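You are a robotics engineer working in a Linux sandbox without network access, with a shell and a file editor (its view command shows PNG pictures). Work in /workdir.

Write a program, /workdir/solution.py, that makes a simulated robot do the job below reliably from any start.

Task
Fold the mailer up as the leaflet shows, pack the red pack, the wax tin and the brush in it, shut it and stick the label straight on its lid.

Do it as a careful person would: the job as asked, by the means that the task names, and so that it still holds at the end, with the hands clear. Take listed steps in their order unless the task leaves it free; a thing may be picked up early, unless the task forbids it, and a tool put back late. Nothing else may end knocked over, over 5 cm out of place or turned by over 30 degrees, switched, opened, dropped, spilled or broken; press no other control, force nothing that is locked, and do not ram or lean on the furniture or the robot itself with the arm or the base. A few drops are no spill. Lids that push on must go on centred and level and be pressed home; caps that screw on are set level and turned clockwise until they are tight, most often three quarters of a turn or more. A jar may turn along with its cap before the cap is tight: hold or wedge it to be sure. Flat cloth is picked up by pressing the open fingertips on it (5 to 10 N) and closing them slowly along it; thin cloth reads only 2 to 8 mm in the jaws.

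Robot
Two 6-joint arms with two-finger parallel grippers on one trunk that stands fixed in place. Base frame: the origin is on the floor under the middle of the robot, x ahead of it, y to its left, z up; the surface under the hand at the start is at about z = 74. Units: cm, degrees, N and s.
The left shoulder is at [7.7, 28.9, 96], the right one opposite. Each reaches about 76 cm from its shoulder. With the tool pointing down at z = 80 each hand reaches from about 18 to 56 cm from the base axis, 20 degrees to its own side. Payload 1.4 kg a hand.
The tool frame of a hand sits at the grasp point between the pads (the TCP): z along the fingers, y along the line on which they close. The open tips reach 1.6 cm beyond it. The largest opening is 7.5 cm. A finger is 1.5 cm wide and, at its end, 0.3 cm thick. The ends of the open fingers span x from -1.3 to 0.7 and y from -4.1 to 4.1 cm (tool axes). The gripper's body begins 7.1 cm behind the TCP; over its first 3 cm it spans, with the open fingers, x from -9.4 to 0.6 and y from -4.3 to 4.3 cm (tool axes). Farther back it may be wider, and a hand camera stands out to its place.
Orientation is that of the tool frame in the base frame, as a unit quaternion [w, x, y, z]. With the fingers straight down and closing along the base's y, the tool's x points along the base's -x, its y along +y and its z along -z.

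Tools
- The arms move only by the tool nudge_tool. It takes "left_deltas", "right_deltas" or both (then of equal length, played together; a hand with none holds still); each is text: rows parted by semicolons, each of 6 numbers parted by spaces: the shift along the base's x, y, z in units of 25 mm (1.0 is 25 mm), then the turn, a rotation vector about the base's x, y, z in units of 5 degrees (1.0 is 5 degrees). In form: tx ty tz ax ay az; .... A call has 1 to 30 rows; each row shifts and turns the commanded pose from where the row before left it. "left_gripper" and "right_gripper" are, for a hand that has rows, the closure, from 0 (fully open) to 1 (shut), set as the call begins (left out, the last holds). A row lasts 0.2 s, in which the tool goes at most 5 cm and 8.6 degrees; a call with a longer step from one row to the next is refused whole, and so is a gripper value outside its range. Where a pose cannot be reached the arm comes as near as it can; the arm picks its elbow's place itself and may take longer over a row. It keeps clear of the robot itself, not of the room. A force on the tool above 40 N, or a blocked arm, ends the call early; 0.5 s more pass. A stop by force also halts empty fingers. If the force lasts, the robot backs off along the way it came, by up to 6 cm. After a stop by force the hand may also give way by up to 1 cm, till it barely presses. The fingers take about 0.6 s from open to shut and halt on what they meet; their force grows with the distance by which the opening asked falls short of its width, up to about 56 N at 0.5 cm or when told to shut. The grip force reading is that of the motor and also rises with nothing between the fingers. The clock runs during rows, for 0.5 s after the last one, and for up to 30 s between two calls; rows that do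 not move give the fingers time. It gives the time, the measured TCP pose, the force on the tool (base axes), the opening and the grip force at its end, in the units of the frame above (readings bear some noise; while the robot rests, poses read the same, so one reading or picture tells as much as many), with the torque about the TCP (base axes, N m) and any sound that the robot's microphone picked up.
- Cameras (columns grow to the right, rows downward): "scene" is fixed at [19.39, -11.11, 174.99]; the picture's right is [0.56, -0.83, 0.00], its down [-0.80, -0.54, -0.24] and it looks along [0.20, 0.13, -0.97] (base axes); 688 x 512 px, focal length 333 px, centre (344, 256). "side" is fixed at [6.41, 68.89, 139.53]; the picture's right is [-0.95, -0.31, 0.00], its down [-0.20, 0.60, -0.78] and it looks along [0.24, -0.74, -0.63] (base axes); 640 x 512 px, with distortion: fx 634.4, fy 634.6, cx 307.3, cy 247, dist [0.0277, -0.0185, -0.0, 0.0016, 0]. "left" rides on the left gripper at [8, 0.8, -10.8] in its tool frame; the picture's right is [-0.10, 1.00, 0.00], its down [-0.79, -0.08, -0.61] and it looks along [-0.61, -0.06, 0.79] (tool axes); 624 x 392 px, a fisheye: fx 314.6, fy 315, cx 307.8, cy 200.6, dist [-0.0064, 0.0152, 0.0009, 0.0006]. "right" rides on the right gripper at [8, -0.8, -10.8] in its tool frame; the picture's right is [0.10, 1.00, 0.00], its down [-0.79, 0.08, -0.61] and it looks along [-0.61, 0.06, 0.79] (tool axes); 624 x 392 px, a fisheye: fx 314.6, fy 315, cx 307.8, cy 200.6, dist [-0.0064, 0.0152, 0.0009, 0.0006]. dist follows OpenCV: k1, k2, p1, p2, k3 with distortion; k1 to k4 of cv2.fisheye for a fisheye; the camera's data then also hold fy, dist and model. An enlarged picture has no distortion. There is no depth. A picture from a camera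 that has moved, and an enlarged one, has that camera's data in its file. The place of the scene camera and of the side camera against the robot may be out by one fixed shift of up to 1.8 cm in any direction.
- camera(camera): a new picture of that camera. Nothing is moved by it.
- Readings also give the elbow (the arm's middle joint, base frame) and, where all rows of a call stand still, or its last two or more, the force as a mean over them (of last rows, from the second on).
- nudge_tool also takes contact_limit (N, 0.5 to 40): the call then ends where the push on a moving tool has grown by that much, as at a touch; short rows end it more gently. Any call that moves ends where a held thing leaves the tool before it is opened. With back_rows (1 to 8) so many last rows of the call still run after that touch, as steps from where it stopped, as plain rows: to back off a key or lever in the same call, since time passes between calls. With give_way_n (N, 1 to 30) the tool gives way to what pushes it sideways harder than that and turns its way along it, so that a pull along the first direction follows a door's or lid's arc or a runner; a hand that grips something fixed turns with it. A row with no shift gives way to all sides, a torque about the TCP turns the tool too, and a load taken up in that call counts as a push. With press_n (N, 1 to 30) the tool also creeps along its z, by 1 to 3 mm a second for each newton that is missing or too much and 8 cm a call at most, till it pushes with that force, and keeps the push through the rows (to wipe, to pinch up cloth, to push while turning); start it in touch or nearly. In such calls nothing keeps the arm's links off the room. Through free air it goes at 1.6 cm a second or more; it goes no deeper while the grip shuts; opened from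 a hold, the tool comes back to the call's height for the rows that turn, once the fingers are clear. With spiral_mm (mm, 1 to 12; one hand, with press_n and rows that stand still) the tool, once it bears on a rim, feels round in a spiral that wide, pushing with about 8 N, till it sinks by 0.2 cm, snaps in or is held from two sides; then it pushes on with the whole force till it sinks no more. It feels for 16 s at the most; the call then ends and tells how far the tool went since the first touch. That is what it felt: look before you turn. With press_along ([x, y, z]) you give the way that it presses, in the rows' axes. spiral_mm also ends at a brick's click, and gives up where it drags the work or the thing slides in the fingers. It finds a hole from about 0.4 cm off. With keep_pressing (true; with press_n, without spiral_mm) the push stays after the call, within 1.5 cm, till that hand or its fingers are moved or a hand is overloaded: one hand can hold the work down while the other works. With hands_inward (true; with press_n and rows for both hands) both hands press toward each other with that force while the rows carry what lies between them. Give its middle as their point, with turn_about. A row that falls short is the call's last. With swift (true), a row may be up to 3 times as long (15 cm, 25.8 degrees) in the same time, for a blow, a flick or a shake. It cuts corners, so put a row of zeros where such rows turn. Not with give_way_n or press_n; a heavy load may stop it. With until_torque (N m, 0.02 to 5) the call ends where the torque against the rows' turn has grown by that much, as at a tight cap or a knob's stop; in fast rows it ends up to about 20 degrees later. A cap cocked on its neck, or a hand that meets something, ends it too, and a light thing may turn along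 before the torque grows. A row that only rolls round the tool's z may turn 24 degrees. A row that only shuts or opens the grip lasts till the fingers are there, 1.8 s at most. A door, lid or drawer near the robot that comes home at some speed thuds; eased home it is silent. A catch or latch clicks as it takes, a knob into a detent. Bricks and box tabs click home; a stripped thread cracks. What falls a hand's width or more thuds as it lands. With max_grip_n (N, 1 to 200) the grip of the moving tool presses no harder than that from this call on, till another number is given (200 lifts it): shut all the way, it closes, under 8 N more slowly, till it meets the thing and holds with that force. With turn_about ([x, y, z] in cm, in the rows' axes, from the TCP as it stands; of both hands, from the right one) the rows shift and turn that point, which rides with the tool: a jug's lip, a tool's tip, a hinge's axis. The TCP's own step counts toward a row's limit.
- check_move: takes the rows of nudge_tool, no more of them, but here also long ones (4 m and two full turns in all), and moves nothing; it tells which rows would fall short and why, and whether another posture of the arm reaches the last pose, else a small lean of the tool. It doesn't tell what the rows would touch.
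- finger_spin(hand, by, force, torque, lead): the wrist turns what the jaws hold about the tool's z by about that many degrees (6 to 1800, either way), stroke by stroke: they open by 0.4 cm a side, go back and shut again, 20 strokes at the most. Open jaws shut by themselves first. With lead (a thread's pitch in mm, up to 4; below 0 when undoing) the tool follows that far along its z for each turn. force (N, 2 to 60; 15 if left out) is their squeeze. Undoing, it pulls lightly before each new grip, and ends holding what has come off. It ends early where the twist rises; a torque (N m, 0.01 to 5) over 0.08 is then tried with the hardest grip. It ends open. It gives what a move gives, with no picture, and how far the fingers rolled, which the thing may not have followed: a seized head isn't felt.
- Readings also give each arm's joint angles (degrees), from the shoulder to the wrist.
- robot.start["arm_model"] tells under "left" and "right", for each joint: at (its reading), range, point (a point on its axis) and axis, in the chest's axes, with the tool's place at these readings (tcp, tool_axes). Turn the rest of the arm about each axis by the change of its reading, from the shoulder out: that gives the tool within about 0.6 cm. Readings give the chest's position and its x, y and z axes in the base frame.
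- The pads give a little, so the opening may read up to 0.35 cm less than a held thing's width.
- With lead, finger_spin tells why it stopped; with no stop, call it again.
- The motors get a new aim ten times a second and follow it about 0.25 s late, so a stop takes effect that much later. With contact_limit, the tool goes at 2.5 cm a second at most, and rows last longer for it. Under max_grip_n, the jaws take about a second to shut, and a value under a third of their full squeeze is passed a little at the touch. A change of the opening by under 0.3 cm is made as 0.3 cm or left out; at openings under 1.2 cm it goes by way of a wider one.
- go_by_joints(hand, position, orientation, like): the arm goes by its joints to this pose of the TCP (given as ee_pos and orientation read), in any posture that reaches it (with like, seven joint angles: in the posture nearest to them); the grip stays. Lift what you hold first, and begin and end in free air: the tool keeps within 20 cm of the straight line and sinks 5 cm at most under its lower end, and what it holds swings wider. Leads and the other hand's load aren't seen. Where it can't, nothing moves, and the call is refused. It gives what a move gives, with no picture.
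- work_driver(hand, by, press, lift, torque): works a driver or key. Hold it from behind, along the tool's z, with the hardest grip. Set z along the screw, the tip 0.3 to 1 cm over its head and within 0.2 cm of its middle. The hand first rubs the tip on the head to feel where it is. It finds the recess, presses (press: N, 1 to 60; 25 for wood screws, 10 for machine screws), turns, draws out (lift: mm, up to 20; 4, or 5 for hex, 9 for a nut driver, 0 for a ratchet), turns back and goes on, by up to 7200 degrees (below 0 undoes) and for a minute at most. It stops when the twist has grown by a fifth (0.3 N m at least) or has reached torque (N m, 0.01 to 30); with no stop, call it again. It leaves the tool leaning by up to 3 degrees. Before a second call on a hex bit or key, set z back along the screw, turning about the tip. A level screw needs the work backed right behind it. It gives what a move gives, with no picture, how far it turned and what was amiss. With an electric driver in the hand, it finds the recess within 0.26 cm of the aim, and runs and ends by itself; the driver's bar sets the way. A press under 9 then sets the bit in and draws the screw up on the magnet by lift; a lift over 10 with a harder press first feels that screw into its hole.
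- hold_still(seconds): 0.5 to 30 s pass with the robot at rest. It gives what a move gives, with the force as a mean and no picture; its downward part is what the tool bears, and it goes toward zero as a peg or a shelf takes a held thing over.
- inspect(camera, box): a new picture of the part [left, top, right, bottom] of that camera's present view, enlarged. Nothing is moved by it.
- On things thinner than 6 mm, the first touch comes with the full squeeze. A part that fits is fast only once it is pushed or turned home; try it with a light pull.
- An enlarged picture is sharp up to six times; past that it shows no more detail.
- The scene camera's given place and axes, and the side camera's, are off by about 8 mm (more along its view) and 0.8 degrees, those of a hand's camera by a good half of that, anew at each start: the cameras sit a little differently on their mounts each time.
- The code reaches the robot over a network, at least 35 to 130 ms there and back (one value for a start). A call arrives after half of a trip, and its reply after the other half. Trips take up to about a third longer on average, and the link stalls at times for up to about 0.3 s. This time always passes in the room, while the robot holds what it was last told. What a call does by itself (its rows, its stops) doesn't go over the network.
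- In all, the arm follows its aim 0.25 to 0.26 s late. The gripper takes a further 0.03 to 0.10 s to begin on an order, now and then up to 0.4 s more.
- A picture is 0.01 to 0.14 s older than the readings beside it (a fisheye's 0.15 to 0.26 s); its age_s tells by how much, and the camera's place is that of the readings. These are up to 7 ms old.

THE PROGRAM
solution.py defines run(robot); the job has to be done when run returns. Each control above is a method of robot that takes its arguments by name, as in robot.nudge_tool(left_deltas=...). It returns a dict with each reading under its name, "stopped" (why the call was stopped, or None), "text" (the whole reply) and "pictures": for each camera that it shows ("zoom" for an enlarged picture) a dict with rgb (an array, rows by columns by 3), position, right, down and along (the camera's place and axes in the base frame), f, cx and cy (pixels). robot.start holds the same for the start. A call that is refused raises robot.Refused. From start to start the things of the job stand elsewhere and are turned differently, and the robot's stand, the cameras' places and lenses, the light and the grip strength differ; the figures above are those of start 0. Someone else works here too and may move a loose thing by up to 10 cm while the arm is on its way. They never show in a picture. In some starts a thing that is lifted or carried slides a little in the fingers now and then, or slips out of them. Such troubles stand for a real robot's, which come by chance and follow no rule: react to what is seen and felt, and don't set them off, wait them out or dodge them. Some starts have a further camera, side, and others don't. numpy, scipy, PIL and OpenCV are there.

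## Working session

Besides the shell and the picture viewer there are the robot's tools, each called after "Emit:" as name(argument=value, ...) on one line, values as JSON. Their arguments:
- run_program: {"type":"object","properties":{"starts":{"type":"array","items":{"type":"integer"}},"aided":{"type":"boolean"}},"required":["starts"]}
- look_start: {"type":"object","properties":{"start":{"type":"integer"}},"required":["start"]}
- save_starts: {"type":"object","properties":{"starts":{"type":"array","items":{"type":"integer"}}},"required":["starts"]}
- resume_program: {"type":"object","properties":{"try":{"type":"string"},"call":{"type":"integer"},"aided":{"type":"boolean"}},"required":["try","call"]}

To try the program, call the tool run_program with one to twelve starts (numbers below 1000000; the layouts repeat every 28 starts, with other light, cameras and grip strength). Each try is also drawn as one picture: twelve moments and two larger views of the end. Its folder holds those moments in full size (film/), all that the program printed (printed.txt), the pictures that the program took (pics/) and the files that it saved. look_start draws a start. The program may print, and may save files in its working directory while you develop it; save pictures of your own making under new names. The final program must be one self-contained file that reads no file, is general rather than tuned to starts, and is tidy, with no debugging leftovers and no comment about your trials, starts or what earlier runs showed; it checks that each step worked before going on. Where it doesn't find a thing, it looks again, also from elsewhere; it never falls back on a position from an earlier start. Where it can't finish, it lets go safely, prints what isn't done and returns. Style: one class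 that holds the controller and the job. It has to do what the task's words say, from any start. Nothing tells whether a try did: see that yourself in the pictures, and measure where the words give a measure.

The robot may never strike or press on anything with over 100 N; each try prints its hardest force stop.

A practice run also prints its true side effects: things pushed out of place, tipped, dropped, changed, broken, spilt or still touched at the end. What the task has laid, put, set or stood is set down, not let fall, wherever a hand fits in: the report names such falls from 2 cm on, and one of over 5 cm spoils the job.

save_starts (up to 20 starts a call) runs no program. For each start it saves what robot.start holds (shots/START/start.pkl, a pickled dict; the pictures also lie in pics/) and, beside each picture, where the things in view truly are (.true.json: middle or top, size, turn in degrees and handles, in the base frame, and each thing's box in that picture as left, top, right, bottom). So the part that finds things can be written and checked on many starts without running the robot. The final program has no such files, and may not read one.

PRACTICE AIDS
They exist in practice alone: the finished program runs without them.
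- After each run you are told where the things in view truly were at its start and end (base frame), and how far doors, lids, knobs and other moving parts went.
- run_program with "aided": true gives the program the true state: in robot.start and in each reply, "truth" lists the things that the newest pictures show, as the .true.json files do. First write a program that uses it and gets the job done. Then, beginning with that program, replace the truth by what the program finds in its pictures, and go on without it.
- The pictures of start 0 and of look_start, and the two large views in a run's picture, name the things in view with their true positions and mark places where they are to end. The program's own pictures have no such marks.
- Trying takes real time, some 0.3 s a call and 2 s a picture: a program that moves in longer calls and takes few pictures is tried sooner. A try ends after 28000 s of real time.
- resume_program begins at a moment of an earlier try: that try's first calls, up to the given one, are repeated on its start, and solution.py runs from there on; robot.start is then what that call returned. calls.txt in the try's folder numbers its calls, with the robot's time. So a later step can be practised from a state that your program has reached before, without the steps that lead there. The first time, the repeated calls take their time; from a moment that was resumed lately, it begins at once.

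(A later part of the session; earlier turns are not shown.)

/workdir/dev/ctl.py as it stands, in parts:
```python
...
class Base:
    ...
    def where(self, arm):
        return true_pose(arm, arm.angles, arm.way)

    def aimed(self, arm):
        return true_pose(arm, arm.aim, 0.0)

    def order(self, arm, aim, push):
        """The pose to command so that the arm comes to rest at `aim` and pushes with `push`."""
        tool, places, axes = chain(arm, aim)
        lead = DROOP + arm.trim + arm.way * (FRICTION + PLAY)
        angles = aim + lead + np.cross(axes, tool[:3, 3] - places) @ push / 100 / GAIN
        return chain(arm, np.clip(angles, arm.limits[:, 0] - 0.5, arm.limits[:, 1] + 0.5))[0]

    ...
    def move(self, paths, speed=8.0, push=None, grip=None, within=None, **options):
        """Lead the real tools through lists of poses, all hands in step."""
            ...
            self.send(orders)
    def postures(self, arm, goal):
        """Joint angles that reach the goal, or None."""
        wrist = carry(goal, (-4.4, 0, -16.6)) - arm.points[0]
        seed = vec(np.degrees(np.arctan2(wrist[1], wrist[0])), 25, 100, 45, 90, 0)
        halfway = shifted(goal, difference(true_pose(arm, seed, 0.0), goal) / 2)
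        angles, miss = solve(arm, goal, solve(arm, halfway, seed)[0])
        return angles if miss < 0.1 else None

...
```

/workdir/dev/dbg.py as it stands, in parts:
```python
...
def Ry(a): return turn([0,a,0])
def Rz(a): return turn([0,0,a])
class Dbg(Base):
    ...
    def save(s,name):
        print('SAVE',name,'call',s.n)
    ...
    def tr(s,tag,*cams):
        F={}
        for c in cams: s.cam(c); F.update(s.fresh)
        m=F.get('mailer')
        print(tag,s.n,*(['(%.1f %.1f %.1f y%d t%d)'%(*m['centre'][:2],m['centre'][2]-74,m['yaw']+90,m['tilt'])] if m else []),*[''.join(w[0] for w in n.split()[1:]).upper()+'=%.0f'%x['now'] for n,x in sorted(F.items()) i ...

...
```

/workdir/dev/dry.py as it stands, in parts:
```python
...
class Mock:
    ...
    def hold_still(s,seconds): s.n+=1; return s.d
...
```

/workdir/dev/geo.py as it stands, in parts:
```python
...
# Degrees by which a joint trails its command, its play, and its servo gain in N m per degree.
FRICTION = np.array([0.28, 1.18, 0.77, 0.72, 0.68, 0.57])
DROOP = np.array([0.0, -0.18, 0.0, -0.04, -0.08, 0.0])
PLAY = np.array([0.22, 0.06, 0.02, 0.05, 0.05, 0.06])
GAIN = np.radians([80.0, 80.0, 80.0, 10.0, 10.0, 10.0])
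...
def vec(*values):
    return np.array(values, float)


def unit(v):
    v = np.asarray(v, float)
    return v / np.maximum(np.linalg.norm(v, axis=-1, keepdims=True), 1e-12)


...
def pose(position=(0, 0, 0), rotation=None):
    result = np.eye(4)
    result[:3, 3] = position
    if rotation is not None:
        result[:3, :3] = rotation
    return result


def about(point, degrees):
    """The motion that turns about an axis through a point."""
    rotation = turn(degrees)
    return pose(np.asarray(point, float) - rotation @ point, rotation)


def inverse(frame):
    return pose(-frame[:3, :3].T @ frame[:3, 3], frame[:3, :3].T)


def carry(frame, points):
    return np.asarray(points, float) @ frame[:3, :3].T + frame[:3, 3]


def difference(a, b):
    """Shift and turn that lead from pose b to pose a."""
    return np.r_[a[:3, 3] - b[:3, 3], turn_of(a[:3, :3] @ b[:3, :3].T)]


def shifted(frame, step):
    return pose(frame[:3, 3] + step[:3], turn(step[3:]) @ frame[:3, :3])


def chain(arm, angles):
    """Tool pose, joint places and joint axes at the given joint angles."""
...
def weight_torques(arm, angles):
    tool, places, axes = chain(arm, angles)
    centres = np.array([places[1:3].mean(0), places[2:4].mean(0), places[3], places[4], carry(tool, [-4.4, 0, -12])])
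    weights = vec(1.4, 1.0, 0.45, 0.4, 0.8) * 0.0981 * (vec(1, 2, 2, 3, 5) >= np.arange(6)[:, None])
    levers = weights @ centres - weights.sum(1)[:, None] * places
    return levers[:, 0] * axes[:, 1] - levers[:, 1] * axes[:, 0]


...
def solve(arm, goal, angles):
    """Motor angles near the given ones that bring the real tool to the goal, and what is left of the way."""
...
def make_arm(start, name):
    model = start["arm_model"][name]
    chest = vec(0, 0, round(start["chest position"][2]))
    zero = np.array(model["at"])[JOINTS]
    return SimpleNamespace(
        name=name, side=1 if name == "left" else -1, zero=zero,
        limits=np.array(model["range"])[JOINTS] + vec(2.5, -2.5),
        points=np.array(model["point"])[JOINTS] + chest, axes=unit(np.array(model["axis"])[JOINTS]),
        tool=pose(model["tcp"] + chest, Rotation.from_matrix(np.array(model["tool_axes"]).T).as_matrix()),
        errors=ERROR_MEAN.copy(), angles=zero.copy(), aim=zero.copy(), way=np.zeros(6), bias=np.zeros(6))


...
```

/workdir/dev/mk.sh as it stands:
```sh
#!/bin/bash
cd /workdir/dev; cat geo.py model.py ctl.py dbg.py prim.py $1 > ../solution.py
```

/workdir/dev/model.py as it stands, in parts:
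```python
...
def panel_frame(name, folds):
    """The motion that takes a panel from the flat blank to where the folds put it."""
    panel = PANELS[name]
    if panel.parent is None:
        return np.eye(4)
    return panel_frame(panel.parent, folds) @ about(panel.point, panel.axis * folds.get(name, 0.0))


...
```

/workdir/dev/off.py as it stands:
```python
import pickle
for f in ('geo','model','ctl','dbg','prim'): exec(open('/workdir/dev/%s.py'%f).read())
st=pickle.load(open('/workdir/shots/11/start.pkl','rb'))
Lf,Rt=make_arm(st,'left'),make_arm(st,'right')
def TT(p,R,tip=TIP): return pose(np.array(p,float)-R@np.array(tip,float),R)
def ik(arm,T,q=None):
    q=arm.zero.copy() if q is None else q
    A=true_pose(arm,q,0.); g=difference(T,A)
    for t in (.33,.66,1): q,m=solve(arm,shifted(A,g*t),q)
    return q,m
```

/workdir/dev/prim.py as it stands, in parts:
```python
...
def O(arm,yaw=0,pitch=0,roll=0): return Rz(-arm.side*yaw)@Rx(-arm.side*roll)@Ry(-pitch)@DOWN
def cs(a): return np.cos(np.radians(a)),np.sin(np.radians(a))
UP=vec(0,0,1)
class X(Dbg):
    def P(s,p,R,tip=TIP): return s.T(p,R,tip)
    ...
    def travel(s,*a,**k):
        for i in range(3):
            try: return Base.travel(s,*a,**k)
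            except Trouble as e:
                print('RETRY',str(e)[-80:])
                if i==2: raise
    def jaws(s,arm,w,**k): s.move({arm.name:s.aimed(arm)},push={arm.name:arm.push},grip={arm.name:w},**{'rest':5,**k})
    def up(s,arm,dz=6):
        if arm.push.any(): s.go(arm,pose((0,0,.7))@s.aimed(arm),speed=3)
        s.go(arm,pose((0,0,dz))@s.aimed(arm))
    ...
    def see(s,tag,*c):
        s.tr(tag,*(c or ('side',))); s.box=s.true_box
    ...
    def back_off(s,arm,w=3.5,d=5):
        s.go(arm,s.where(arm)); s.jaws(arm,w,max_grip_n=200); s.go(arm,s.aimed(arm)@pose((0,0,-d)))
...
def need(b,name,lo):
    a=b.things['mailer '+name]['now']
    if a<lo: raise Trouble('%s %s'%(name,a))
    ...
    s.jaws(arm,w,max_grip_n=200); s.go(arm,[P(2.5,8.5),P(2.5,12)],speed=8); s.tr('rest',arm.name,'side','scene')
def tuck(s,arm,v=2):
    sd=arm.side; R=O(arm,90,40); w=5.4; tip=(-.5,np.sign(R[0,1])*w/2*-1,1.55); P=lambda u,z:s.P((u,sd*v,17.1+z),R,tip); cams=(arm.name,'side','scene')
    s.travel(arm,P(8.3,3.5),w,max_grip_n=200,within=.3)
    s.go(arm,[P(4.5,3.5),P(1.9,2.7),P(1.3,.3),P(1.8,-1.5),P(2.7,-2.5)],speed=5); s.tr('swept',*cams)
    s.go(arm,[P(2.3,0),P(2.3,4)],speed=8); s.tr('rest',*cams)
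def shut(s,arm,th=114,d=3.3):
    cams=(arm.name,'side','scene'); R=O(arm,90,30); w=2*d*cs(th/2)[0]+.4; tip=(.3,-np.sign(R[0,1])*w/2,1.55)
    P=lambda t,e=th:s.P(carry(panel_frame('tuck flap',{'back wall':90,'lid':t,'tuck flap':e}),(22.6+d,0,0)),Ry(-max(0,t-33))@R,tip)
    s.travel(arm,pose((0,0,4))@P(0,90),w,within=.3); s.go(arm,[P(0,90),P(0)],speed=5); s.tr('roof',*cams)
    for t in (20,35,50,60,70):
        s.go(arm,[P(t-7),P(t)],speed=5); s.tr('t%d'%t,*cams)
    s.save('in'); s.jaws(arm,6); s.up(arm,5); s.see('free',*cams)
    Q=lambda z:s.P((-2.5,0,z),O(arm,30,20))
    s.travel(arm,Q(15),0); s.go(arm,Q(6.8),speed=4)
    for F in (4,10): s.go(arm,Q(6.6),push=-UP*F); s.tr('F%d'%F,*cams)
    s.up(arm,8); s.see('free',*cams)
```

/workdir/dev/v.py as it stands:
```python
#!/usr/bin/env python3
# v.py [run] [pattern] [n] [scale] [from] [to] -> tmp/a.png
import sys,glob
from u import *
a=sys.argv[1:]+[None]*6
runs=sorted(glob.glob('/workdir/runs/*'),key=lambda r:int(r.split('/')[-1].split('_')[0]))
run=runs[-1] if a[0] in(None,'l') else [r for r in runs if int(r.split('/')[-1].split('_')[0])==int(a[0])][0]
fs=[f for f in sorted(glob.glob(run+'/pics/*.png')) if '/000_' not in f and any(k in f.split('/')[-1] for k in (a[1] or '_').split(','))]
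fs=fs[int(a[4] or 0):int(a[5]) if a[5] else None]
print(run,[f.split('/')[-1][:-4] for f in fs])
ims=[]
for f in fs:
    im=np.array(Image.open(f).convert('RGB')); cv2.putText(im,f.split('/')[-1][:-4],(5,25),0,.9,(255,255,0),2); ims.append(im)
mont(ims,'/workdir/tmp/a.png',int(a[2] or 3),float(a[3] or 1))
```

```bash
cd /workdir/dev; python3 - <<'E'
c=open('ctl.py').read()
c=c.replace("        lead = DROOP + arm.trim + arm.way * (FRICTION + PLAY)\n","        friction = FRICTION * vec(1, 0.3 + 0.07 * weight_torques(arm, aim)[1], 1, 1, 1, 1)\n        lead = DROOP + arm.trim + arm.way * (friction + PLAY)\n")
c=c.replace("    def postures(",'''    def guide(self, arm, path, most=7.0, step=1.2, within=0.4, **options):
        """Lead a hand along a path against a resistance, pushing up to `most` newtons where it falls behind."""
        path, track = [self.aimed(arm)] + list(path), []
        for a, b in zip(path, path[1:]):
            gap = difference(b, a)
            count = int(max(np.linalg.norm(gap[:3]) / step, np.linalg.norm(gap[3:]) / 8)) + 1
            track += [shifted(a, gap * (i + 1) / count) for i in range(count)]
        push = arm.push
        for index, goal in enumerate(track + track[-1:] * 3):
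            self.move({arm.name: goal}, speed=4, push={arm.name: push}, **{"rest": 0, **options})
            miss = (goal - self.where(arm))[:3, 3]
            if index >= len(track) - 1 and (np.linalg.norm(miss) < within or np.linalg.norm(push) > most - 0.1):
                break
            tool, places, axes = chain(arm, arm.aim)
            levers = np.cross(axes, tool[:3, 3] - places)
            push = push + np.clip(0.7 * np.linalg.solve(np.radians(levers.T / GAIN @ levers) / 100 + 0.1 * np.eye(3), miss), -3, 3)
            push = push * min(1.0, most / np.linalg.norm(push))
        return miss

    def postures(''')
open('ctl.py','w').write(c)
g=open('geo.py').read()
g=g.replace("FRICTION = np.array([0.28, 1.18, 0.77, 0.72, 0.68, 0.57])","FRICTION = np.array([0.3, 1.18, 0.85, 0.78, 0.68, 0.6])").replace("DROOP = np.array([0.0, -0.18, 0.0, -0.04, -0.08, 0.0])","DROOP = np.array([0.0, -0.25, -0.1, -0.1, -0.05, 0.0])").replace("+ vec(2.5, -2.5)","+ vec(4, -4)")
open('geo.py','w').write(g)
p=open('prim.py').read()
p=p.replace("s.travel(arm,P(8.3,3.5),w","s.travel(arm,P(8.3,4.3),w").replace("s.go(arm,[P(4.5,3.5),P(1.9,2.7),P(1.3,.3),P(1.8,-1.5),P(2.7,-2.5)],speed=5); s.tr('swept',*cams)",
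"""for a in (0,30,60,90,115,135):
        m=s.guide(arm,[P(5.65-4.2*cs(a)[1]+.5*cs(a)[0],4.2*cs(a)[0]+.6*cs(a)[1])]); s.tr('a%d %s %s'%(a,arm.push,m),*cams)""")
p=p.replace("s.go(arm,[P(0,90),P(0)],speed=5)","s.guide(arm,[P(0,90),P(0)])").replace("s.go(arm,[P(t-7),P(t)],speed=5); s.tr('t%d'%t,*cams)","m=s.guide(arm,[P(t-7),P(t)]); s.tr('t%d %s %s'%(t,arm.push,m),*cams)")
open('prim.py','w').write(p)
E
cat > e1.py <<'E'
def go(robot):
    b=s=X(robot,('075',602)); L,R=b.left,b.right; b.see('','side','scene','right')
    tuck(b,L); b.save('tuck'); b.back_off(R,5.4,7); b.travel(R,b.P((2,-24,20),O(R,80,45))); b.see('','side','scene','right'); b.save('creased'); need(b,'tuck flap',55)
    shut(b,L); b.save('shut')
E
./mk.sh e1.py
```

```text
(no output)
```

Emit:
resume_program(try="075_start11", call=602, aided=true)

```text
start 11: the program ran to its end; ended at 1030 s after 130 calls; force stops 0; side effects: so mailer lid is still touched; so mailer flap is still touched; so tin was dropped, not set down; wax tin was let fall 8 cm into its place; picture: runs/077_start11/film.png
truly, at the start (base frame, cm): mailer middle [40.7, 4.3, 74.1], turned -89.0 degrees; red pack middle [36.5, -25.7, 74.8], turned -16.0 degrees; mailer inside top [41.1, 4.3, 74.3], turned -89.0 degrees; wax tin middle [55.3, -17.1, 74.8], turned 142.0 degrees; brush middle [45.2, -26.0, 74.9], turned 73.0 degrees; label middle [39.4, 39.2, 81.5], turned -87.0 degrees; mailer right inner wall middle [40.9, -15.6, 74.1], turned to 0.0 degrees (shut 90.0, open 0.0); mailer left front ear middle [31.9, 16.2, 74.1], turned to -0.0 degrees (shut 90.0, open 0.0); mailer front wall middle [31.9, 4.2, 74.1], turned to 0.0 degrees (shut 90.0, open 0.0); mailer right wall top middle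 [40.8, -12.2, 74.1], turned to 0.0 degrees (shut 90.0, open 0.0); mailer right outer wall middle [40.8, -8.7, 74.1], turned to -0.0 degrees (shut 90.0, open 0.0); mailer right front ear middle [32.1, -7.8, 74.1], turned to -0.0 degrees (shut 90.0, open 0.0); mailer left outer wall middle [40.5, 17.3, 74.1], turned to -0.0 degrees (shut 90.0, open 0.0); mailer left wall top middle [40.5, 20.8, 74.1], turned to 0.0 degrees (shut 90.0, open 0.0); mailer left inner wall middle [40.5, 24.2, 74.1], turned to 0.0 degrees (shut 90.0, open 0.0); mailer right back ear middle [49.5, -7.6, 74.1], turned to 0.0 degrees (shut 90.0, open 0.0)
truly, at the end (base frame, cm): mailer middle [34.7, -12.7, 78.7], turned -22.0 degrees; red pack middle [31.4, -8.7, 78.1], turned -22.0 degrees; wax tin middle [37.0, -10.5, 77.2], turned 179.0 degrees; brush middle [42.1, -9.4, 77.9], turned 158.0 degrees; label middle [39.4, 39.2, 81.5], turned -87.0 degrees; mailer tuck flap middle [38.9, -4.9, 93.1], turned to 2.2 degrees (shut 90.0, open 0.0); mailer lid middle [38.3, -4.8, 84.8], turned to 42.1 degrees (shut 90.0, open 0.0); mailer left lid wing middle [29.7, -3.8, 85.5], turned to 96.0 degrees (shut 90.0, open 0.0); mailer left wall top middle [27.8, -5.2, 84.0], turned to 80.9 degrees (shut 90.0, open 0.0); mailer left inner wall middle [27.2, -7.2, 81.7], turned to 98.4 degrees (shut 90.0, open 0.0); mailer front wall middle [34.3, -14.6, 84.8], turned to 90.5 degrees (shut 90.0, open 0.0); mailer left front ear middle [26.1, -9.4, 83.6], turned to 89.5 degrees (shut 90.0, open 0.0); mailer left outer wall middle [26.5, -7.0, 81.7], turned to 89.6 degrees (shut 90.0, open 0.0); mailer right lid wing middle [45.1, -10.0, 84.3], turned to 102.9 degrees (shut 90.0, open 0.0); mailer back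 wall middle [36.9, -6.8, 77.1], turned to 89.2 degrees (shut 90.0, open 0.0); mailer right wall top middle [45.4, -12.3, 82.6], turned to 81.7 degrees (shut 90.0, open 0.0)
truly, parts that move: mailer right inner wall turns from 90 (shut) to 0 (open) degrees: 0 at the start, 0 to 97.6 on the way, 97.6 at the end; mailer left front ear turns from 90 (shut) to 0 (open) degrees: -0 at the start, -0 to 89.5 on the way, 89.5 at the end; mailer front wall turns from 90 (shut) to 0 (open) degrees: 0 at the start, 0 to 90.6 on the way, 90.5 at the end; mailer right wall top turns from 90 (shut) to 0 (open) degrees: 0 at the start, 0 to 81.7 on the way, 81.7 at the end; mailer right outer wall turns from 90 (shut) to 0 (open) degrees: -0 at the start, -0 to 89.6 on the way, 89.6 at the end; mailer right front ear turns from 90 (shut) to 0 (open) degrees: -0 at the start, -0 to 89.5 on the way, 89.5 at the end; mailer left outer wall turns from 90 (shut) to 0 (open) degrees: -0 at the start, -0 to 89.6 on the way, 89.6 at the end; mailer left wall top turns from 90 (shut) to 0 (open) degrees: 0 at the start, 0 to 81 on the way, 80.9 at the end
 605 (38.5 -2.8 0.2 y3 t0) BW=90 FW=90 LLW=97 RFE=90 RIW=98 RLW=172 ROW=90 RWT=82
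a0 [-1.83 -0.44 -0.07] [-0.46 -0.04 -0.03] 617 (38.5 -2.8 0.2 y3 t0) LWT=81 TF=3
a30 [-4.9  -0.66 -0.52] [-0.57 -0.04 -0.22] 625 (38.4 -2.9 0.1 y5 t0) L=2 TF=14
a60 [-5.95 -1.85 -3.2 ] [-1.15 -0.15 -1.37] 631 (38.3 -3.0 0.1 y6 t0) RBE=90 TF=18
a90 [-5.11 -2.1  -4.3 ] [-0.    0.12 -0.57] 636 (38.3 -3.0 0.1 y6 t0) TF=85
a115 [-0.7   1.08 -2.09] [1.04 0.22 0.67] 644 (38.5 -2.7 0.2 y4 t0) LIW=98 L=0 TF=114
a135 [2.34 1.25 0.09] [ 0.49 -0.3   0.64] 653 (39.5 -2.2 0.2 y-1 t0) TF=115
rest 657 (39.2 0.8 3.4 y-1 t10) LBE=90 L=-3 TF=111
SAVE tuck call 657
 664 (40.4 0.6 5.3 y1 t9) LFE=90 LOW=90 RLW=103 TF=112
SAVE creased call 664
roof 680 (41.5 1.7 2.7 y-1 t15) L=-1 TF=115
t20 [-2.33 -1.49 -6.43] [-1.39  0.41 -1.47] 688 (40.9 0.8 2.5 y1 t14) L=2
t35 [-2.42 -1.55 -6.39] [-1.08  0.72 -1.17] 694 (38.7 -2.8 0.4 y1 t2) L=4
t50 [-1.79 -0.66 -6.73] [-0.3   0.7  -1.36] 700 (38.3 -3.1 0.1 y1 t0) L=18
t60 [-0.58 -0.7  -6.94] [-0.13  0.84 -1.67] 705 (38.5 -3.3 0.2 y1 t0) L=29
t70 [ 0.72 -0.76 -6.92] [-0.65  1.09 -1.76] 710 (39.5 -3.7 0.2 y2 t0) L=41
SAVE in call 710
free 717 (37.4 -3.2 0.1 y6 t0) L=22 TF=68
F4 723 (37.6 -11.9 5.8 y69 t88) BW=88 L=88 TF=2
F10 727 (37.6 -11.9 5.8 y69 t88)
free 732 (34.7 -12.7 4.7 y68 t43) L=42
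SAVE shut call 732
```

```bash
cd /workdir/dev; python3 - <<'E'
p=open('prim.py').read()
a=p.index('def tuck(s'); b=p.index('def shut(s')
p=p[:a]+'''def tuck(s,arm,v=2):
    sd=arm.side; R=O(arm,90,35); w=7.5; tip=(-.2,np.sign(R[0,1])*w/2*-1,1.55); P=lambda u,z:s.P((u,sd*v,17.1+z),R,tip); cams=(arm.name,'side','scene')
    G=s.aimed(arm); A=lambda t:s.box@about(vec(5.65,0,17.1),(0,-t,0))@inverse(s.box)@G; q=arm.aim
    for top in range(20,81,3):
        q,m=solve(arm,A(top+3),q)
        if m>.1 or q[2]>138: break
    s.go(arm,[A(t) for t in np.linspace(0,top,8)],speed=6); s.tr('bent %d'%top,*cams)
    s.go(arm,[A(t) for t in np.linspace(top,top/2,4)],speed=8); s.back_off(arm,3,5); s.tr('free',*cams); s.save('bent')
    Q=lambda a,r=3.4:P(5.65-r*cs(a)[1]+.5*cs(a)[0],r*cs(a)[0]+.6*cs(a)[1])
    s.travel(arm,P(5.3,5),w,max_grip_n=200,within=.3)
    for a in (40,65,90,115,135):
        m=s.guide(arm,[Q(a)]); s.tr('a%d %s %s'%(a,arm.push,m),*cams)
    s.go(arm,[P(2.3,0),P(2.5,5)],speed=8); s.tr('rest',*cams)
'''+p[b:]
open('prim.py','w').write(p)
E
sed -i "s/('075',602)/('075',599)/" e1.py; ./mk.sh e1.py
```

```text
(no output)
```

Emit:
resume_program(try="075_start11", call=599, aided=true)

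```text
start 11: the program ran to its end; ended at 979 s after 64 calls; force stops 0; side effects: so tin was dropped, not set down; wax tin was let fall 8 cm into its place; picture: runs/078_start11/film.png
truly, at the start (base frame, cm): mailer middle [40.7, 4.3, 74.1], turned -89.0 degrees; red pack middle [36.5, -25.7, 74.8], turned -16.0 degrees; mailer inside top [41.1, 4.3, 74.3], turned -89.0 degrees; wax tin middle [55.3, -17.1, 74.8], turned 142.0 degrees; brush middle [45.2, -26.0, 74.9], turned 73.0 degrees; label middle [39.4, 39.2, 81.5], turned -87.0 degrees; mailer right inner wall middle [40.9, -15.6, 74.1], turned to 0.0 degrees (shut 90.0, open 0.0); mailer left front ear middle [31.9, 16.2, 74.1], turned to -0.0 degrees (shut 90.0, open 0.0); mailer front wall middle [31.9, 4.2, 74.1], turned to 0.0 degrees (shut 90.0, open 0.0); mailer right wall top middle [40.8, -12.2, 74.1], turned to 0.0 degrees (shut 90.0, open 0.0); mailer right outer wall middle [40.8, -8.7, 74.1], turned to -0.0 degrees (shut 90.0, open 0.0); mailer right front ear middle [32.1, -7.8, 74.1], turned to -0.0 degrees (shut 90.0, open 0.0); mailer left outer wall middle [40.5, 17.3, 74.1], turned to -0.0 degrees (shut 90.0, open 0.0); mailer left wall top middle [40.5, 20.8, 74.1], turned to 0.0 degrees (shut 90.0, open 0.0); mailer left inner wall middle [40.5, 24.2, 74.1], turned to 0.0 degrees (shut 90.0, open 0.0); mailer right back ear middle [49.5, -7.6, 74.1], turned to 0.0 degrees (shut 90.0, open 0.0)
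truly, at the end (base frame, cm): mailer middle [39.5, -2.3, 74.1], turned -88.0 degrees; red pack middle [40.1, 2.3, 75.1], turned -84.0 degrees; mailer inside top [39.9, -2.3, 74.3], turned -88.0 degrees; wax tin middle [42.4, -2.3, 75.1], turned 112.0 degrees; brush middle [41.0, -7.7, 75.2], turned 91.0 degrees; label middle [39.4, 39.2, 81.5], turned -87.0 degrees; mailer tuck flap middle [43.4, -2.2, 93.5], turned to 41.7 degrees (shut 90.0, open 0.0); mailer lid middle [45.2, -2.1, 85.9], turned to -0.2 degrees (shut 90.0, open 0.0); mailer left lid wing middle [42.6, 6.2, 86.0], turned to 97.0 degrees (shut 90.0, open 0.0); mailer right lid wing middle [43.2, -10.4, 86.0], turned to 103.6 degrees (shut 90.0, open 0.0); mailer left wall top middle [39.2, 7.2, 80.5], turned to 81.0 degrees (shut 90.0, open 0.0); mailer back wall middle [45.2, -2.1, 77.3], turned to 89.9 degrees (shut 90.0, open 0.0); mailer right wall top middle [39.8, -11.8, 80.5], turned to 81.7 degrees (shut 90.0, open 0.0); mailer left back ear middle [42.4, 7.3, 77.2], turned to 89.5 degrees (shut 90.0, open 0.0); mailer left inner wall middle [39.2, 6.8, 77.5], turned to 98.3 degrees (shut 90.0, open 0.0); mailer left outer wall middle [39.2, 7.5, 77.3], turned to 89.6 degrees (shut 90.0, open 0.0)
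truly, parts that move: mailer right inner wall turns from 90 (shut) to 0 (open) degrees: 0 at the start, 0 to 97.6 on the way, 97.6 at the end; mailer left front ear turns from 90 (shut) to 0 (open) degrees: -0 at the start, -0 to 89.5 on the way, 89.5 at the end; mailer front wall turns from 90 (shut) to 0 (open) degrees: 0 at the start, 0 to 89.5 on the way, 89.5 at the end; mailer right wall top turns from 90 (shut) to 0 (open) degrees: 0 at the start, 0 to 81.7 on the way, 81.7 at the end; mailer right outer wall turns from 90 (shut) to 0 (open) degrees: -0 at the start, -0 to 89.6 on the way, 89.6 at the end; mailer right front ear turns from 90 (shut) to 0 (open) degrees: -0 at the start, -0 to 89.5 on the way, 89.5 at the end; mailer left outer wall turns from 90 (shut) to 0 (open) degrees: -0 at the start, -0 to 89.6 on the way, 89.6 at the end; mailer left wall top turns from 90 (shut) to 0 (open) degrees: 0 at the start, 0 to 81 on the way, 81 at the end
 602 (38.2 -3.2 0.2 y5 t0) BW=90 FW=90 LLW=97 RFE=90 RIW=98 RLW=172 ROW=90 RWT=82
bent 56 606 (38.3 -3.2 0.5 y5 t3) L=3 RBE=90 TF=56
free 613 (39.0 -3.0 0.1 y3 t0) L=0 TF=27
SAVE bent call 613
a40 [-2.29 -0.53 -3.96] [-0.36  0.11 -0.51] 626 (39.0 -3.0 0.1 y3 t0) LWT=81 TF=44
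a65 [-2.48 -0.51 -4.26] [-0.36  0.04 -0.13] 631 (39.0 -3.0 0.1 y3 t0) TF=70
a90 [-3.29 -0.57 -4.57] [-0.31  0.08 -0.09] 637 (39.0 -3.0 0.1 y3 t0) TF=90
a115 [-0.69  0.57  1.46] [ 0.8  -0.23  1.89] 645 (39.1 -2.9 0.1 y2 t0) LBE=90 TF=55
a135 [-0.08  1.3   4.14] [ 0.1  -0.01  0.18] 652 (39.1 -2.8 0.1 y2 t0) TF=44
rest 656 (39.1 -2.8 0.1 y2 t0) TF=39
SAVE tuck call 656
 663 (39.5 -2.3 0.1 y2 t0) LIW=98 LOW=90 RLW=104 TF=42
SAVE creased call 663
TROUBLE Trouble('tuck flap 41.7') [('go', 734), ('need', 697)] tuck(b,L); b.save('tuck'); b.back_off(R,5.4,7); b.travel(R,b.P((2,-24,20),O(R,80,45))); b.
```

```bash
cd /workdir/dev; python3 - <<'E'
c=open('ctl.py').read()
a=c.index('    def guide('); b=c.index('    def postures(')
c=c[:a]+'''    def guide(self, arm, path, most=8.0, step=1.2, force=None, **options):
        """Lead a hand along a path against a resistance, pushing up to `most` newtons where it falls behind."""
        path, track = [self.aimed(arm)] + list(path), []
        for a, b in zip(path, path[1:]):
            gap = difference(b, a)
            count = int(max(np.linalg.norm(gap[:3]) / step, np.linalg.norm(gap[3:]) / 8)) + 1
            track += [(shifted(a, gap * (i + 1) / count), unit(gap[:3])) for i in range(count)]
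        force = np.linalg.norm(arm.push) if force is None else force
        for index, (goal, heading) in enumerate(track + track[-1:] * 3):
            self.move({arm.name: goal}, speed=4, push={arm.name: force * heading}, **{"rest": 0, **options})
            behind = (goal - self.where(arm))[:3, 3] @ heading
            if index >= len(track) - 1 and (behind < 0.35 or force >= most):
                break
            force = np.clip(force + np.clip(1.8 * behind, -4, 2.5), 0, most)
        return behind

'''+c[b:]
open('ctl.py','w').write(c)
p=open('prim.py').read()
a=p.index('def shut(s')
p=p[:a]+'''def shut(s,arm,other,th=114,d=3.3):
    cams=(arm.name,'side','scene'); R=O(arm,90,32); w=2*d*cs(th/2)[0]+.4; tip=(.3,-np.sign(R[0,1])*w/2,1.55)
    P=lambda t,e=th:s.P(carry(panel_frame('tuck flap',{'back wall':90,'lid':t,'tuck flap':e}),(22.6+d,arm.side*.5,0)),Ry(-max(0,t-33))@R,tip)
    s.travel(arm,P(0,5),w,within=.3)
    for e in (60,98):
        m=s.guide(arm,[P(0,e-20),P(0,e)]); s.tr('e%d %s %.1f'%(e,arm.push,m),*cams)
    s.back_off(other,5.4,7); s.see('alone',other.name,*cams); s.save('alone')
    s.guide(arm,[P(0)]); s.tr('roof',*cams)
    for t in (20,35,50,60,70):
        m=s.guide(arm,[P(t-7),P(t)]); s.tr('t%d %s %.1f'%(t,arm.push,m),*cams)
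    s.save('in'); s.go(arm,s.where(arm)); s.jaws(arm,6); s.up(arm,5); s.see('free',*cams)
    need(s,'tuck flap',88)
    Q=lambda z:s.P((-2.5,0,z),O(arm,30,20))
    s.travel(arm,Q(15),0); s.go(arm,Q(6.8),speed=4)
    for F in (4,10): s.go(arm,Q(6.6),push=-UP*F); s.tr('F%d'%F,*cams)
    s.up(arm,8); s.see('free',*cams)
'''
open('prim.py','w').write(p)
E
cat > e1.py <<'E'
def go(robot):
    b=s=X(robot,('078',613)); L,R=b.left,b.right; b.see('','side','scene','right')
    shut(b,L,R); b.save('shut')
E
./mk.sh e1.py
```

```text
(no output)
```

Emit:
resume_program(try="078_start11", call=613, aided=true)

```text
start 11: the program ran to its end; ended at 987 s after 69 calls; force stops 0; side effects: so mailer flap is still touched; so tin was dropped, not set down; wax tin was let fall 8 cm into its place; picture: runs/079_start11/film.png
truly, at the start (base frame, cm): mailer middle [40.7, 4.3, 74.1], turned -89.0 degrees; red pack middle [36.5, -25.7, 74.8], turned -16.0 degrees; mailer inside top [41.1, 4.3, 74.3], turned -89.0 degrees; wax tin middle [55.3, -17.1, 74.8], turned 142.0 degrees; brush middle [45.2, -26.0, 74.9], turned 73.0 degrees; label middle [39.4, 39.2, 81.5], turned -87.0 degrees; mailer right inner wall middle [40.9, -15.6, 74.1], turned to 0.0 degrees (shut 90.0, open 0.0); mailer left front ear middle [31.9, 16.2, 74.1], turned to -0.0 degrees (shut 90.0, open 0.0); mailer front wall middle [31.9, 4.2, 74.1], turned to 0.0 degrees (shut 90.0, open 0.0); mailer right wall top middle [40.8, -12.2, 74.1], turned to 0.0 degrees (shut 90.0, open 0.0); mailer right outer wall middle [40.8, -8.7, 74.1], turned to -0.0 degrees (shut 90.0, open 0.0); mailer right front ear middle [32.1, -7.8, 74.1], turned to -0.0 degrees (shut 90.0, open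 0.0); mailer left outer wall middle [40.5, 17.3, 74.1], turned to -0.0 degrees (shut 90.0, open 0.0); mailer left wall top middle [40.5, 20.8, 74.1], turned to 0.0 degrees (shut 90.0, open 0.0); mailer left inner wall middle [40.5, 24.2, 74.1], turned to 0.0 degrees (shut 90.0, open 0.0); mailer right back ear middle [49.5, -7.6, 74.1], turned to 0.0 degrees (shut 90.0, open 0.0)
truly, at the end (base frame, cm): mailer middle [41.4, -3.3, 74.1], turned -84.0 degrees; red pack middle [41.5, 1.6, 75.1], turned -80.0 degrees; mailer inside top [41.8, -3.2, 74.3], turned -84.0 degrees; wax tin middle [44.2, -2.9, 75.1], turned 117.0 degrees; label middle [39.4, 39.2, 81.5], turned -87.0 degrees; mailer tuck flap middle [36.2, -3.8, 86.1], turned to 72.7 degrees (shut 90.0, open 0.0); mailer right lid wing middle [42.1, -11.4, 82.3], turned to 103.2 degrees (shut 90.0, open 0.0); mailer lid middle [42.7, -3.1, 84.0], turned to 48.3 degrees (shut 90.0, open 0.0); mailer right wall top middle [42.4, -12.7, 80.5], turned to 81.7 degrees (shut 90.0, open 0.0); mailer front wall middle [35.7, -3.8, 77.3], turned to 89.5 degrees (shut 90.0, open 0.0); mailer left lid wing middle [40.3, 5.1, 82.3], turned to 97.0 degrees (shut 90.0, open 0.0); mailer right outer wall middle [42.4, -13.1, 77.3], turned to 89.6 degrees (shut 90.0, open 0.0); mailer left wall top middle [40.4, 6.2, 80.5], turned to 81.0 degrees (shut 90.0, open 0.0); mailer left front ear middle [37.3, 5.9, 77.2], turned to 89.5 degrees (shut 90.0, open 0.0); mailer left inner wall middle [40.5, 5.8, 77.5], turned to 98.3 degrees (shut 90.0, open 0.0); mailer left outer wall middle [40.4, 6.5, 77.3], turned to 89.6 degrees (shut 90.0, open 0.0)
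truly, parts that move: mailer right inner wall turns from 90 (shut) to 0 (open) degrees: 0 at the start, 0 to 97.6 on the way, 97.6 at the end; mailer left front ear turns from 90 (shut) to 0 (open) degrees: -0 at the start, -0 to 89.5 on the way, 89.5 at the end; mailer front wall turns from 90 (shut) to 0 (open) degrees: 0 at the start, 0 to 89.5 on the way, 89.5 at the end; mailer right wall top turns from 90 (shut) to 0 (open) degrees: 0 at the start, 0 to 81.7 on the way, 81.7 at the end; mailer right outer wall turns from 90 (shut) to 0 (open) degrees: -0 at the start, -0 to 89.6 on the way, 89.6 at the end; mailer right front ear turns from 90 (shut) to 0 (open) degrees: -0 at the start, -0 to 89.5 on the way, 89.5 at the end; mailer left outer wall turns from 90 (shut) to 0 (open) degrees: -0 at the start, -0 to 89.6 on the way, 89.6 at the end; mailer left wall top turns from 90 (shut) to 0 (open) degrees: 0 at the start, 0 to 81 on the way, 81 at the end
 616 (39.0 -3.0 0.1 y3 t0) BW=90 FW=90 LLW=97 RFE=90 RIW=98 RLW=172 ROW=90 RWT=82 TF=27
e60 [-5.41 -0.28 -5.89] 0.3 628 (39.0 -3.0 0.1 y3 t0) LWT=81 L=2 TF=54
e98 [-0.64 -0.03 -7.9 ] 0.0 633 (39.0 -3.0 0.2 y3 t0) TF=108
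alone 640 (39.1 -2.9 0.1 y3 t0) LBE=90 L=7 RLW=104 TF=110
SAVE alone call 640
roof 644 (39.1 -2.9 0.4 y3 t2) TF=115
t20 [-1.36 -0.07 -0.94] 0.3 653 (38.7 -2.9 0.1 y3 t0) L=12 TF=113
t35 [-2.71 -0.14 -2.76] 0.0 659 (38.7 -2.9 0.1 y3 t0) LIW=98 LOW=90 L=33 TF=106
t50 [-0. -0. -0.] -0.1 665 (40.6 -3.0 0.1 y5 t0) LFE=90 L=52 TF=94
t60 [-0.85 -0.04 -1.48] 0.3 671 (40.8 -3.0 0.1 y5 t0) L=62 TF=92
t70 [-0.71 -0.04 -1.95] -0.7 676 (40.8 -2.9 0.1 y5 t0) L=77 TF=78
SAVE in call 676
free 682 (41.4 -3.3 0.1 y6 t0) L=48 TF=73
TROUBLE Trouble('tuck flap 72.7') [('go', 736), ('shut', 729), ('need', 694)] shut(b,L,R); b.save('shut')
```

```bash
cd /workdir/dev; cat > e1.py <<'E'
def go(robot):
    b=s=X(robot,('079',633)); L,R=b.left,b.right; b.see('','side','scene','right'); arm=L; d=3.3
    cams=('left','side','scene'); Rr=O(arm,90,32); w=4; tip=(.3,-np.sign(Rr[0,1])*w/2,1.55)
    at=lambda t,e,v=.5:carry(panel_frame('tuck flap',{'back wall':90,'lid':t,'tuck flap':e}),(22.6+d,v,0))
    P=lambda e:s.P(at(0,e),Rr,tip)
    s.guide(arm,[P(115),P(132)]); s.tr('swept',*cams); s.go(arm,[P(100),P(60),P(20)]); s.see('rest',*cams)
    s.travel(L,s.P((-8,12,20),O(L,50,30)),0)
    G=s.aimed(R); A=lambda t:s.box@about(vec(5.65,0,6.45),(0,-t,0))@inverse(s.box)@G
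    s.go(R,A(0),push=-UP*6); s.go(R,[A(t) for t in np.linspace(0,52,8)],push=-UP*6,speed=5); s.see('lid %s'%R.angles,'right',*cams); s.save('lid')
    Q=lambda t,e:s.P(at(t,e,3),O(L,60,30),(-.25,0,1.75))
    s.travel(L,Q(50,40),0,within=.3); m=s.guide(L,[Q(50,e) for e in (60,80,100,114)]); s.tr('pushed %s %.1f'%(L.push,m),*cams)
    for t in (58,64,70):
        s.move({'left':Q(t-2,114),'right':A(t)},speed=3,push={'left':L.push,'right':R.push}); s.tr('t%d'%t,*cams)
    s.save('in'); s.go(L,Q(68,80)); s.tr('off',*cams); need(s,'tuck flap',88)
    Z=lambda z:s.P((-2.5,4,z),O(L,60,30))
    s.travel(L,Z(12.5)); s.go(L,Z(10.2),speed=4); s.back_off(R,1.5,6); s.tr('released',*cams)
    for F in (4,10): s.go(L,Z(6.8),push=-UP*F,speed=3); s.tr('F%d'%F,*cams)
    s.up(arm,8); s.see('free',*cams); s.save('shut')
E
./mk.sh e1.py
```

```text
(no output)
```

Emit:
resume_program(try="079_start11", call=633, aided=true)

```text
start 11: the program ran to its end; ended at 986 s after 40 calls; force stops 0; side effects: so mailer lid is still touched; so mailer flap is still touched; so mailer right dust is still touched; so tin was dropped, not set down; wax tin was let fall 8 cm into its place; picture: runs/080_start11/film.png
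truly, at the start (base frame, cm): mailer middle [40.7, 4.3, 74.1], turned -89.0 degrees; red pack middle [36.5, -25.7, 74.8], turned -16.0 degrees; mailer inside top [41.1, 4.3, 74.3], turned -89.0 degrees; wax tin middle [55.3, -17.1, 74.8], turned 142.0 degrees; brush middle [45.2, -26.0, 74.9], turned 73.0 degrees; label middle [39.4, 39.2, 81.5], turned -87.0 degrees; mailer right inner wall middle [40.9, -15.6, 74.1], turned to 0.0 degrees (shut 90.0, open 0.0); mailer left front ear middle [31.9, 16.2, 74.1], turned to -0.0 degrees (shut 90.0, open 0.0); mailer front wall middle [31.9, 4.2, 74.1], turned to 0.0 degrees (shut 90.0, open 0.0); mailer right wall top middle [40.8, -12.2, 74.1], turned to 0.0 degrees (shut 90.0, open 0.0); mailer right outer wall middle [40.8, -8.7, 74.1], turned to -0.0 degrees (shut 90.0, open 0.0); mailer right front ear middle [32.1, -7.8, 74.1], turned to -0.0 degrees (shut 90.0, open 0.0); mailer left outer wall middle [40.5, 17.3, 74.1], turned to -0.0 degrees (shut 90.0, open 0.0); mailer left wall top middle [40.5, 20.8, 74.1], turned to 0.0 degrees (shut 90.0, open 0.0); mailer left inner wall middle [40.5, 24.2, 74.1], turned to 0.0 degrees (shut 90.0, open 0.0); mailer right back ear middle [49.5, -7.6, 74.1], turned to 0.0 degrees (shut 90.0, open 0.0)
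truly, at the end (base frame, cm): mailer middle [39.4, -3.1, 74.1], turned -94.0 degrees; red pack middle [40.3, 1.5, 75.1], turned -90.0 degrees; wax tin middle [42.2, -3.3, 75.1], turned 107.0 degrees; label middle [39.4, 39.2, 81.5], turned -87.0 degrees; mailer right lid wing middle [39.5, -9.5, 82.9], turned to 172.0 degrees (shut 90.0, open 0.0); mailer right wall top middle [38.7, -12.6, 80.5], turned to 81.7 degrees (shut 90.0, open 0.0); mailer tuck flap middle [34.6, -2.8, 83.2], turned to 103.2 degrees (shut 90.0, open 0.0); mailer right inner wall middle [38.8, -12.2, 77.4], turned to 97.6 degrees (shut 90.0, open 0.0); mailer right outer wall middle [38.7, -13.0, 77.3], turned to 89.6 degrees (shut 90.0, open 0.0); mailer lid middle [40.1, -3.2, 83.2], turned to 59.0 degrees (shut 90.0, open 0.0); mailer front wall middle [33.7, -2.8, 77.3], turned to 89.5 degrees (shut 90.0, open 0.0); mailer left lid wing middle [39.5, 5.3, 81.2], turned to 97.0 degrees (shut 90.0, open 0.0); mailer left wall top middle [40.0, 6.4, 80.5], turned to 81.0 degrees (shut 90.0, open 0.0); mailer left front ear middle [36.8, 6.6, 77.2], turned to 89.5 degrees (shut 90.0, open 0.0); mailer left inner wall middle [39.9, 6.0, 77.5], turned to 98.3 degrees (shut 90.0, open 0.0); mailer back wall middle [44.9, -3.5, 77.3], turned to 91.2 degrees (shut 90.0, open 0.0)
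truly, parts that move: mailer right inner wall turns from 90 (shut) to 0 (open) degrees: 0 at the start, 0 to 97.6 on the way, 97.6 at the end; mailer left front ear turns from 90 (shut) to 0 (open) degrees: -0 at the start, -0 to 89.5 on the way, 89.5 at the end; mailer front wall turns from 90 (shut) to 0 (open) degrees: 0 at the start, 0 to 89.5 on the way, 89.5 at the end; mailer right wall top turns from 90 (shut) to 0 (open) degrees: 0 at the start, 0 to 81.7 on the way, 81.7 at the end; mailer right outer wall turns from 90 (shut) to 0 (open) degrees: -0 at the start, -0 to 89.6 on the way, 89.6 at the end; mailer right front ear turns from 90 (shut) to 0 (open) degrees: -0 at the start, -0 to 89.5 on the way, 89.5 at the end; mailer left outer wall turns from 90 (shut) to 0 (open) degrees: -0 at the start, -0 to 89.6 on the way, 89.6 at the end; mailer left wall top turns from 90 (shut) to 0 (open) degrees: 0 at the start, 0 to 81 on the way, 81 at the end
 636 (39.0 -3.0 0.2 y3 t0) BW=90 LLW=97 L=2 RBE=90 RFE=90 RIW=98 RLW=172 ROW=90 RWT=82 TF=108
swept 641 (39.1 -3.0 0.8 y3 t6) FW=90 LWT=81 L=9 TF=116
rest 645 (39.1 -2.9 0.2 y2 t0) L=-0 TF=64
TIGHT 647
lid [ 11.7   29.54 151.16 -59.24  29.88 -83.66] 652 (38.5 -2.9 0.1 y1 t0) LIW=98 LOW=90 L=51
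SAVE lid call 652
pushed [ 3.21  0.06 -1.54] 0.2 665 (39.0 -3.0 0.1 y-1 t0) LFE=90 L=52 TF=103
t58 669 (39.3 -3.1 0.1 y-3 t0) L=56
t64 673 (39.4 -3.1 0.1 y-4 t0) L=59
TROUBLE Trouble('the right arm cannot reach [ 39. -11.  83.] [ 13.  41. 158. -86.  34. -88.]') [('go', 746), ('move', 359)] s.move({'left':Q(t-2,114),'right':A(t)},speed=3,push={'left':L.push,'right':R.push}); s.tr
```

```bash
cd /workdir/dev; cat > /tmp/r.py <<'E'
import sys; sys.path.insert(0,'/workdir/dev')
from off import *
for bx,by,yaw in [(36,0,0),(39,0,0),(42,0,0),(42,-8,0),(39,6,0),(39,0,15),(39,0,-15)]:
  for hy,p in ((90,55),(90,66)):
    B=pose((bx,by,74),Rz(yaw)); G=TT((5.4,-6.3,11.8),O(Rt,hy,p)); q,m=ik(Rt,B@G); o=[q.round()]
    for t in range(10,71,10):
        q,m=solve(Rt,B@about(vec(5.65,0,6.45),(0,-t,0))@G,q)
        if t in(50,70): o.append(q.round())
    print(bx,by,yaw,p,*o,round(m,2))
E
python3 /tmp/r.py;  python3 v.py 80 side,left,scene 3 .8 -3
```

```text
36 0 0 55 [ 18.  24. 112.  21.  38. -61.] [ 28.  22. 160. -67.  59. -69.] [ 33.  48. 171. -84.  66. -78.] 15.84
36 0 0 66 [ 14.  26. 118.   8.  27. -58.] [ 21.  30. 158. -75.  42. -69.] [ 24.  51. 170. -84.  47. -79.] 16.32
39 0 0 55 [ 16.  30. 103.  25.  38. -63.] [ 25.  24. 154. -61.  56. -70.] [ 29.  47. 163. -84.  62. -79.] 11.44
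39 0 0 66 [ 13.  31. 109.  13.  27. -60.] [ 19.  31. 152. -69.  40. -71.] [ 21.  50. 159. -84.  44. -80.] 10.89
42 0 0 55 [ 15.  36.  93.  31.  37. -65.] [ 23.  26. 147. -56.  54. -72.] [ 26.  47. 154. -84.  59. -80.] 6.92
42 0 0 66 [ 12.  37.  99.  19.  26. -62.] [ 17.  33. 145. -63.  38. -72.] [ 19.  50. 150. -84.  42. -80.] 6.47
42 -8 0 55 [  4.  36.  91.  47.  35. -82.] [  7.  22. 151. -48.  40. -83.] [  8.  47. 159. -84.  42. -86.] 6.72
42 -8 0 66 [  1.  40.  92.  46.  24. -87.] [  2.  28. 146. -46.  25. -88.] [  2.  49. 152. -84.  25. -89.] 3.08
39 6 0 55 [ 24.  33. 100.  17.  41. -52.] [ 36.  27. 147. -61.  66. -65.] [ 40.  47. 153. -84.  74. -76.] 7.08
39 6 0 66 [ 21.  33. 108.  -0.  31. -46.] [ 30.  34. 146. -70.  50. -65.] [ 33.  51. 151. -84.  56. -77.] 8.84
39 0 15 55 [ 17.  45.  76.  56.  34. -86.] [ 18.  26. 142. -40.  37. -86.] [ 19.  46. 150. -84.  38. -88.] 1.5
39 0 15 66 [ 14.  48.  76.  58.  23. -92.] [ 14.  32. 136. -36.  23. -92.] [ 14.  48. 144. -80.  22. -91.] 0.01
39 0 -15 55 [ 17.  19. 123.   1.  46. -42.] [ 37.  23. 160. -71.  80. -59.] [ 43.  47. 169. -84.  91. -73.] 14.87
39 0 -15 66 [ 14.  21. 131. -19.  37. -36.] [ 29.  32. 161. -84.  64. -60.] [ 34.  51. 171. -84.  72. -74.] 19.12
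/workdir/runs/080_start11 ['760_left', '761_side', '762_scene']
```

View /workdir/tmp/a.png

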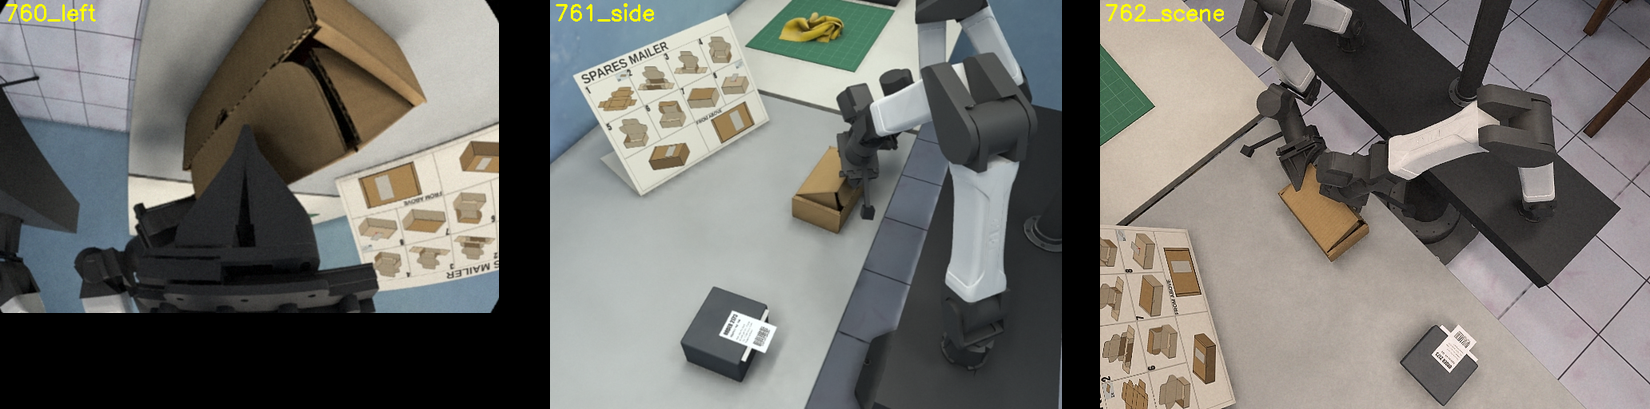

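```bash
cd /workdir/dev; cat > e1.py <<'E'
def go(robot):
    b=s=X(robot,('079',659)); L,R=b.left,b.right; b.see('','side','scene','right'); arm=L; d=3.3; th=116
    cams=('left','side','scene'); Rr=O(arm,90,32); w=4; tip=(.3,-np.sign(Rr[0,1])*w/2,1.55)
    B=lambda u,z:s.P((u,-1,z),O(R,90,35),(.3,4.05,1.55))
    s.travel(R,B(8.5,4),7.5,within=.3); s.go(R,B(6.5,4),speed=4); s.see('stop',*cams); s.save('stop')
    P=lambda t,e=th:s.P(carry(panel_frame('tuck flap',{'back wall':90,'lid':t,'tuck flap':e}),(22.6+d,arm.side*.5,0)),Ry(-max(0,t-33)*.6)@Rr,tip)
    for t in (42,49,55,61,66,71):
        n=panel_frame('tuck flap',{'back wall':90,'lid':t,'tuck flap':th})[:3,:3]@vec(1.5,0,6.5)
        s.go(arm,P(t),push=n,speed=3); s.tr('t%d'%t,*cams)
    s.save('in'); need(s,'tuck flap',95)
    G=s.where(arm); s.go(arm,pose((-.5,0,-1))@G,push=-UP*4,speed=3); s.tr('down',*cams)
    Z=lambda u,z:s.P((u,.5,z),Rr,(.3,np.sign(Rr[0,1])*5.5/2,1.55)); print(carry(inverse(s.box)@s.where(arm),(.3,np.sign(Rr[0,1])*2,1.55)))
    s.go(arm,Z(-.5,7.2),grip=5.5,push=-UP*5,speed=3); s.tr('down',*cams)
    s.up(arm,5); s.see('free',*cams); s.travel(R,s.P((5,-22,15),O(R,70,35)))
    need(s,'tuck flap',88)
    Q=lambda z:s.P((-3.5,0,z),O(arm,30,20))
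    s.travel(arm,Q(13),0); s.go(arm,Q(6.8),speed=4)
    for F in (4,10,16): s.go(arm,Q(6.6),push=-UP*F); s.tr('F%d'%F,*cams)
    s.up(arm,8); s.see('free',*cams); s.robot.hold_still(seconds=20); s.see('later',*cams); s.save('shut')
E
./mk.sh e1.py
```

```text
(no output)
```

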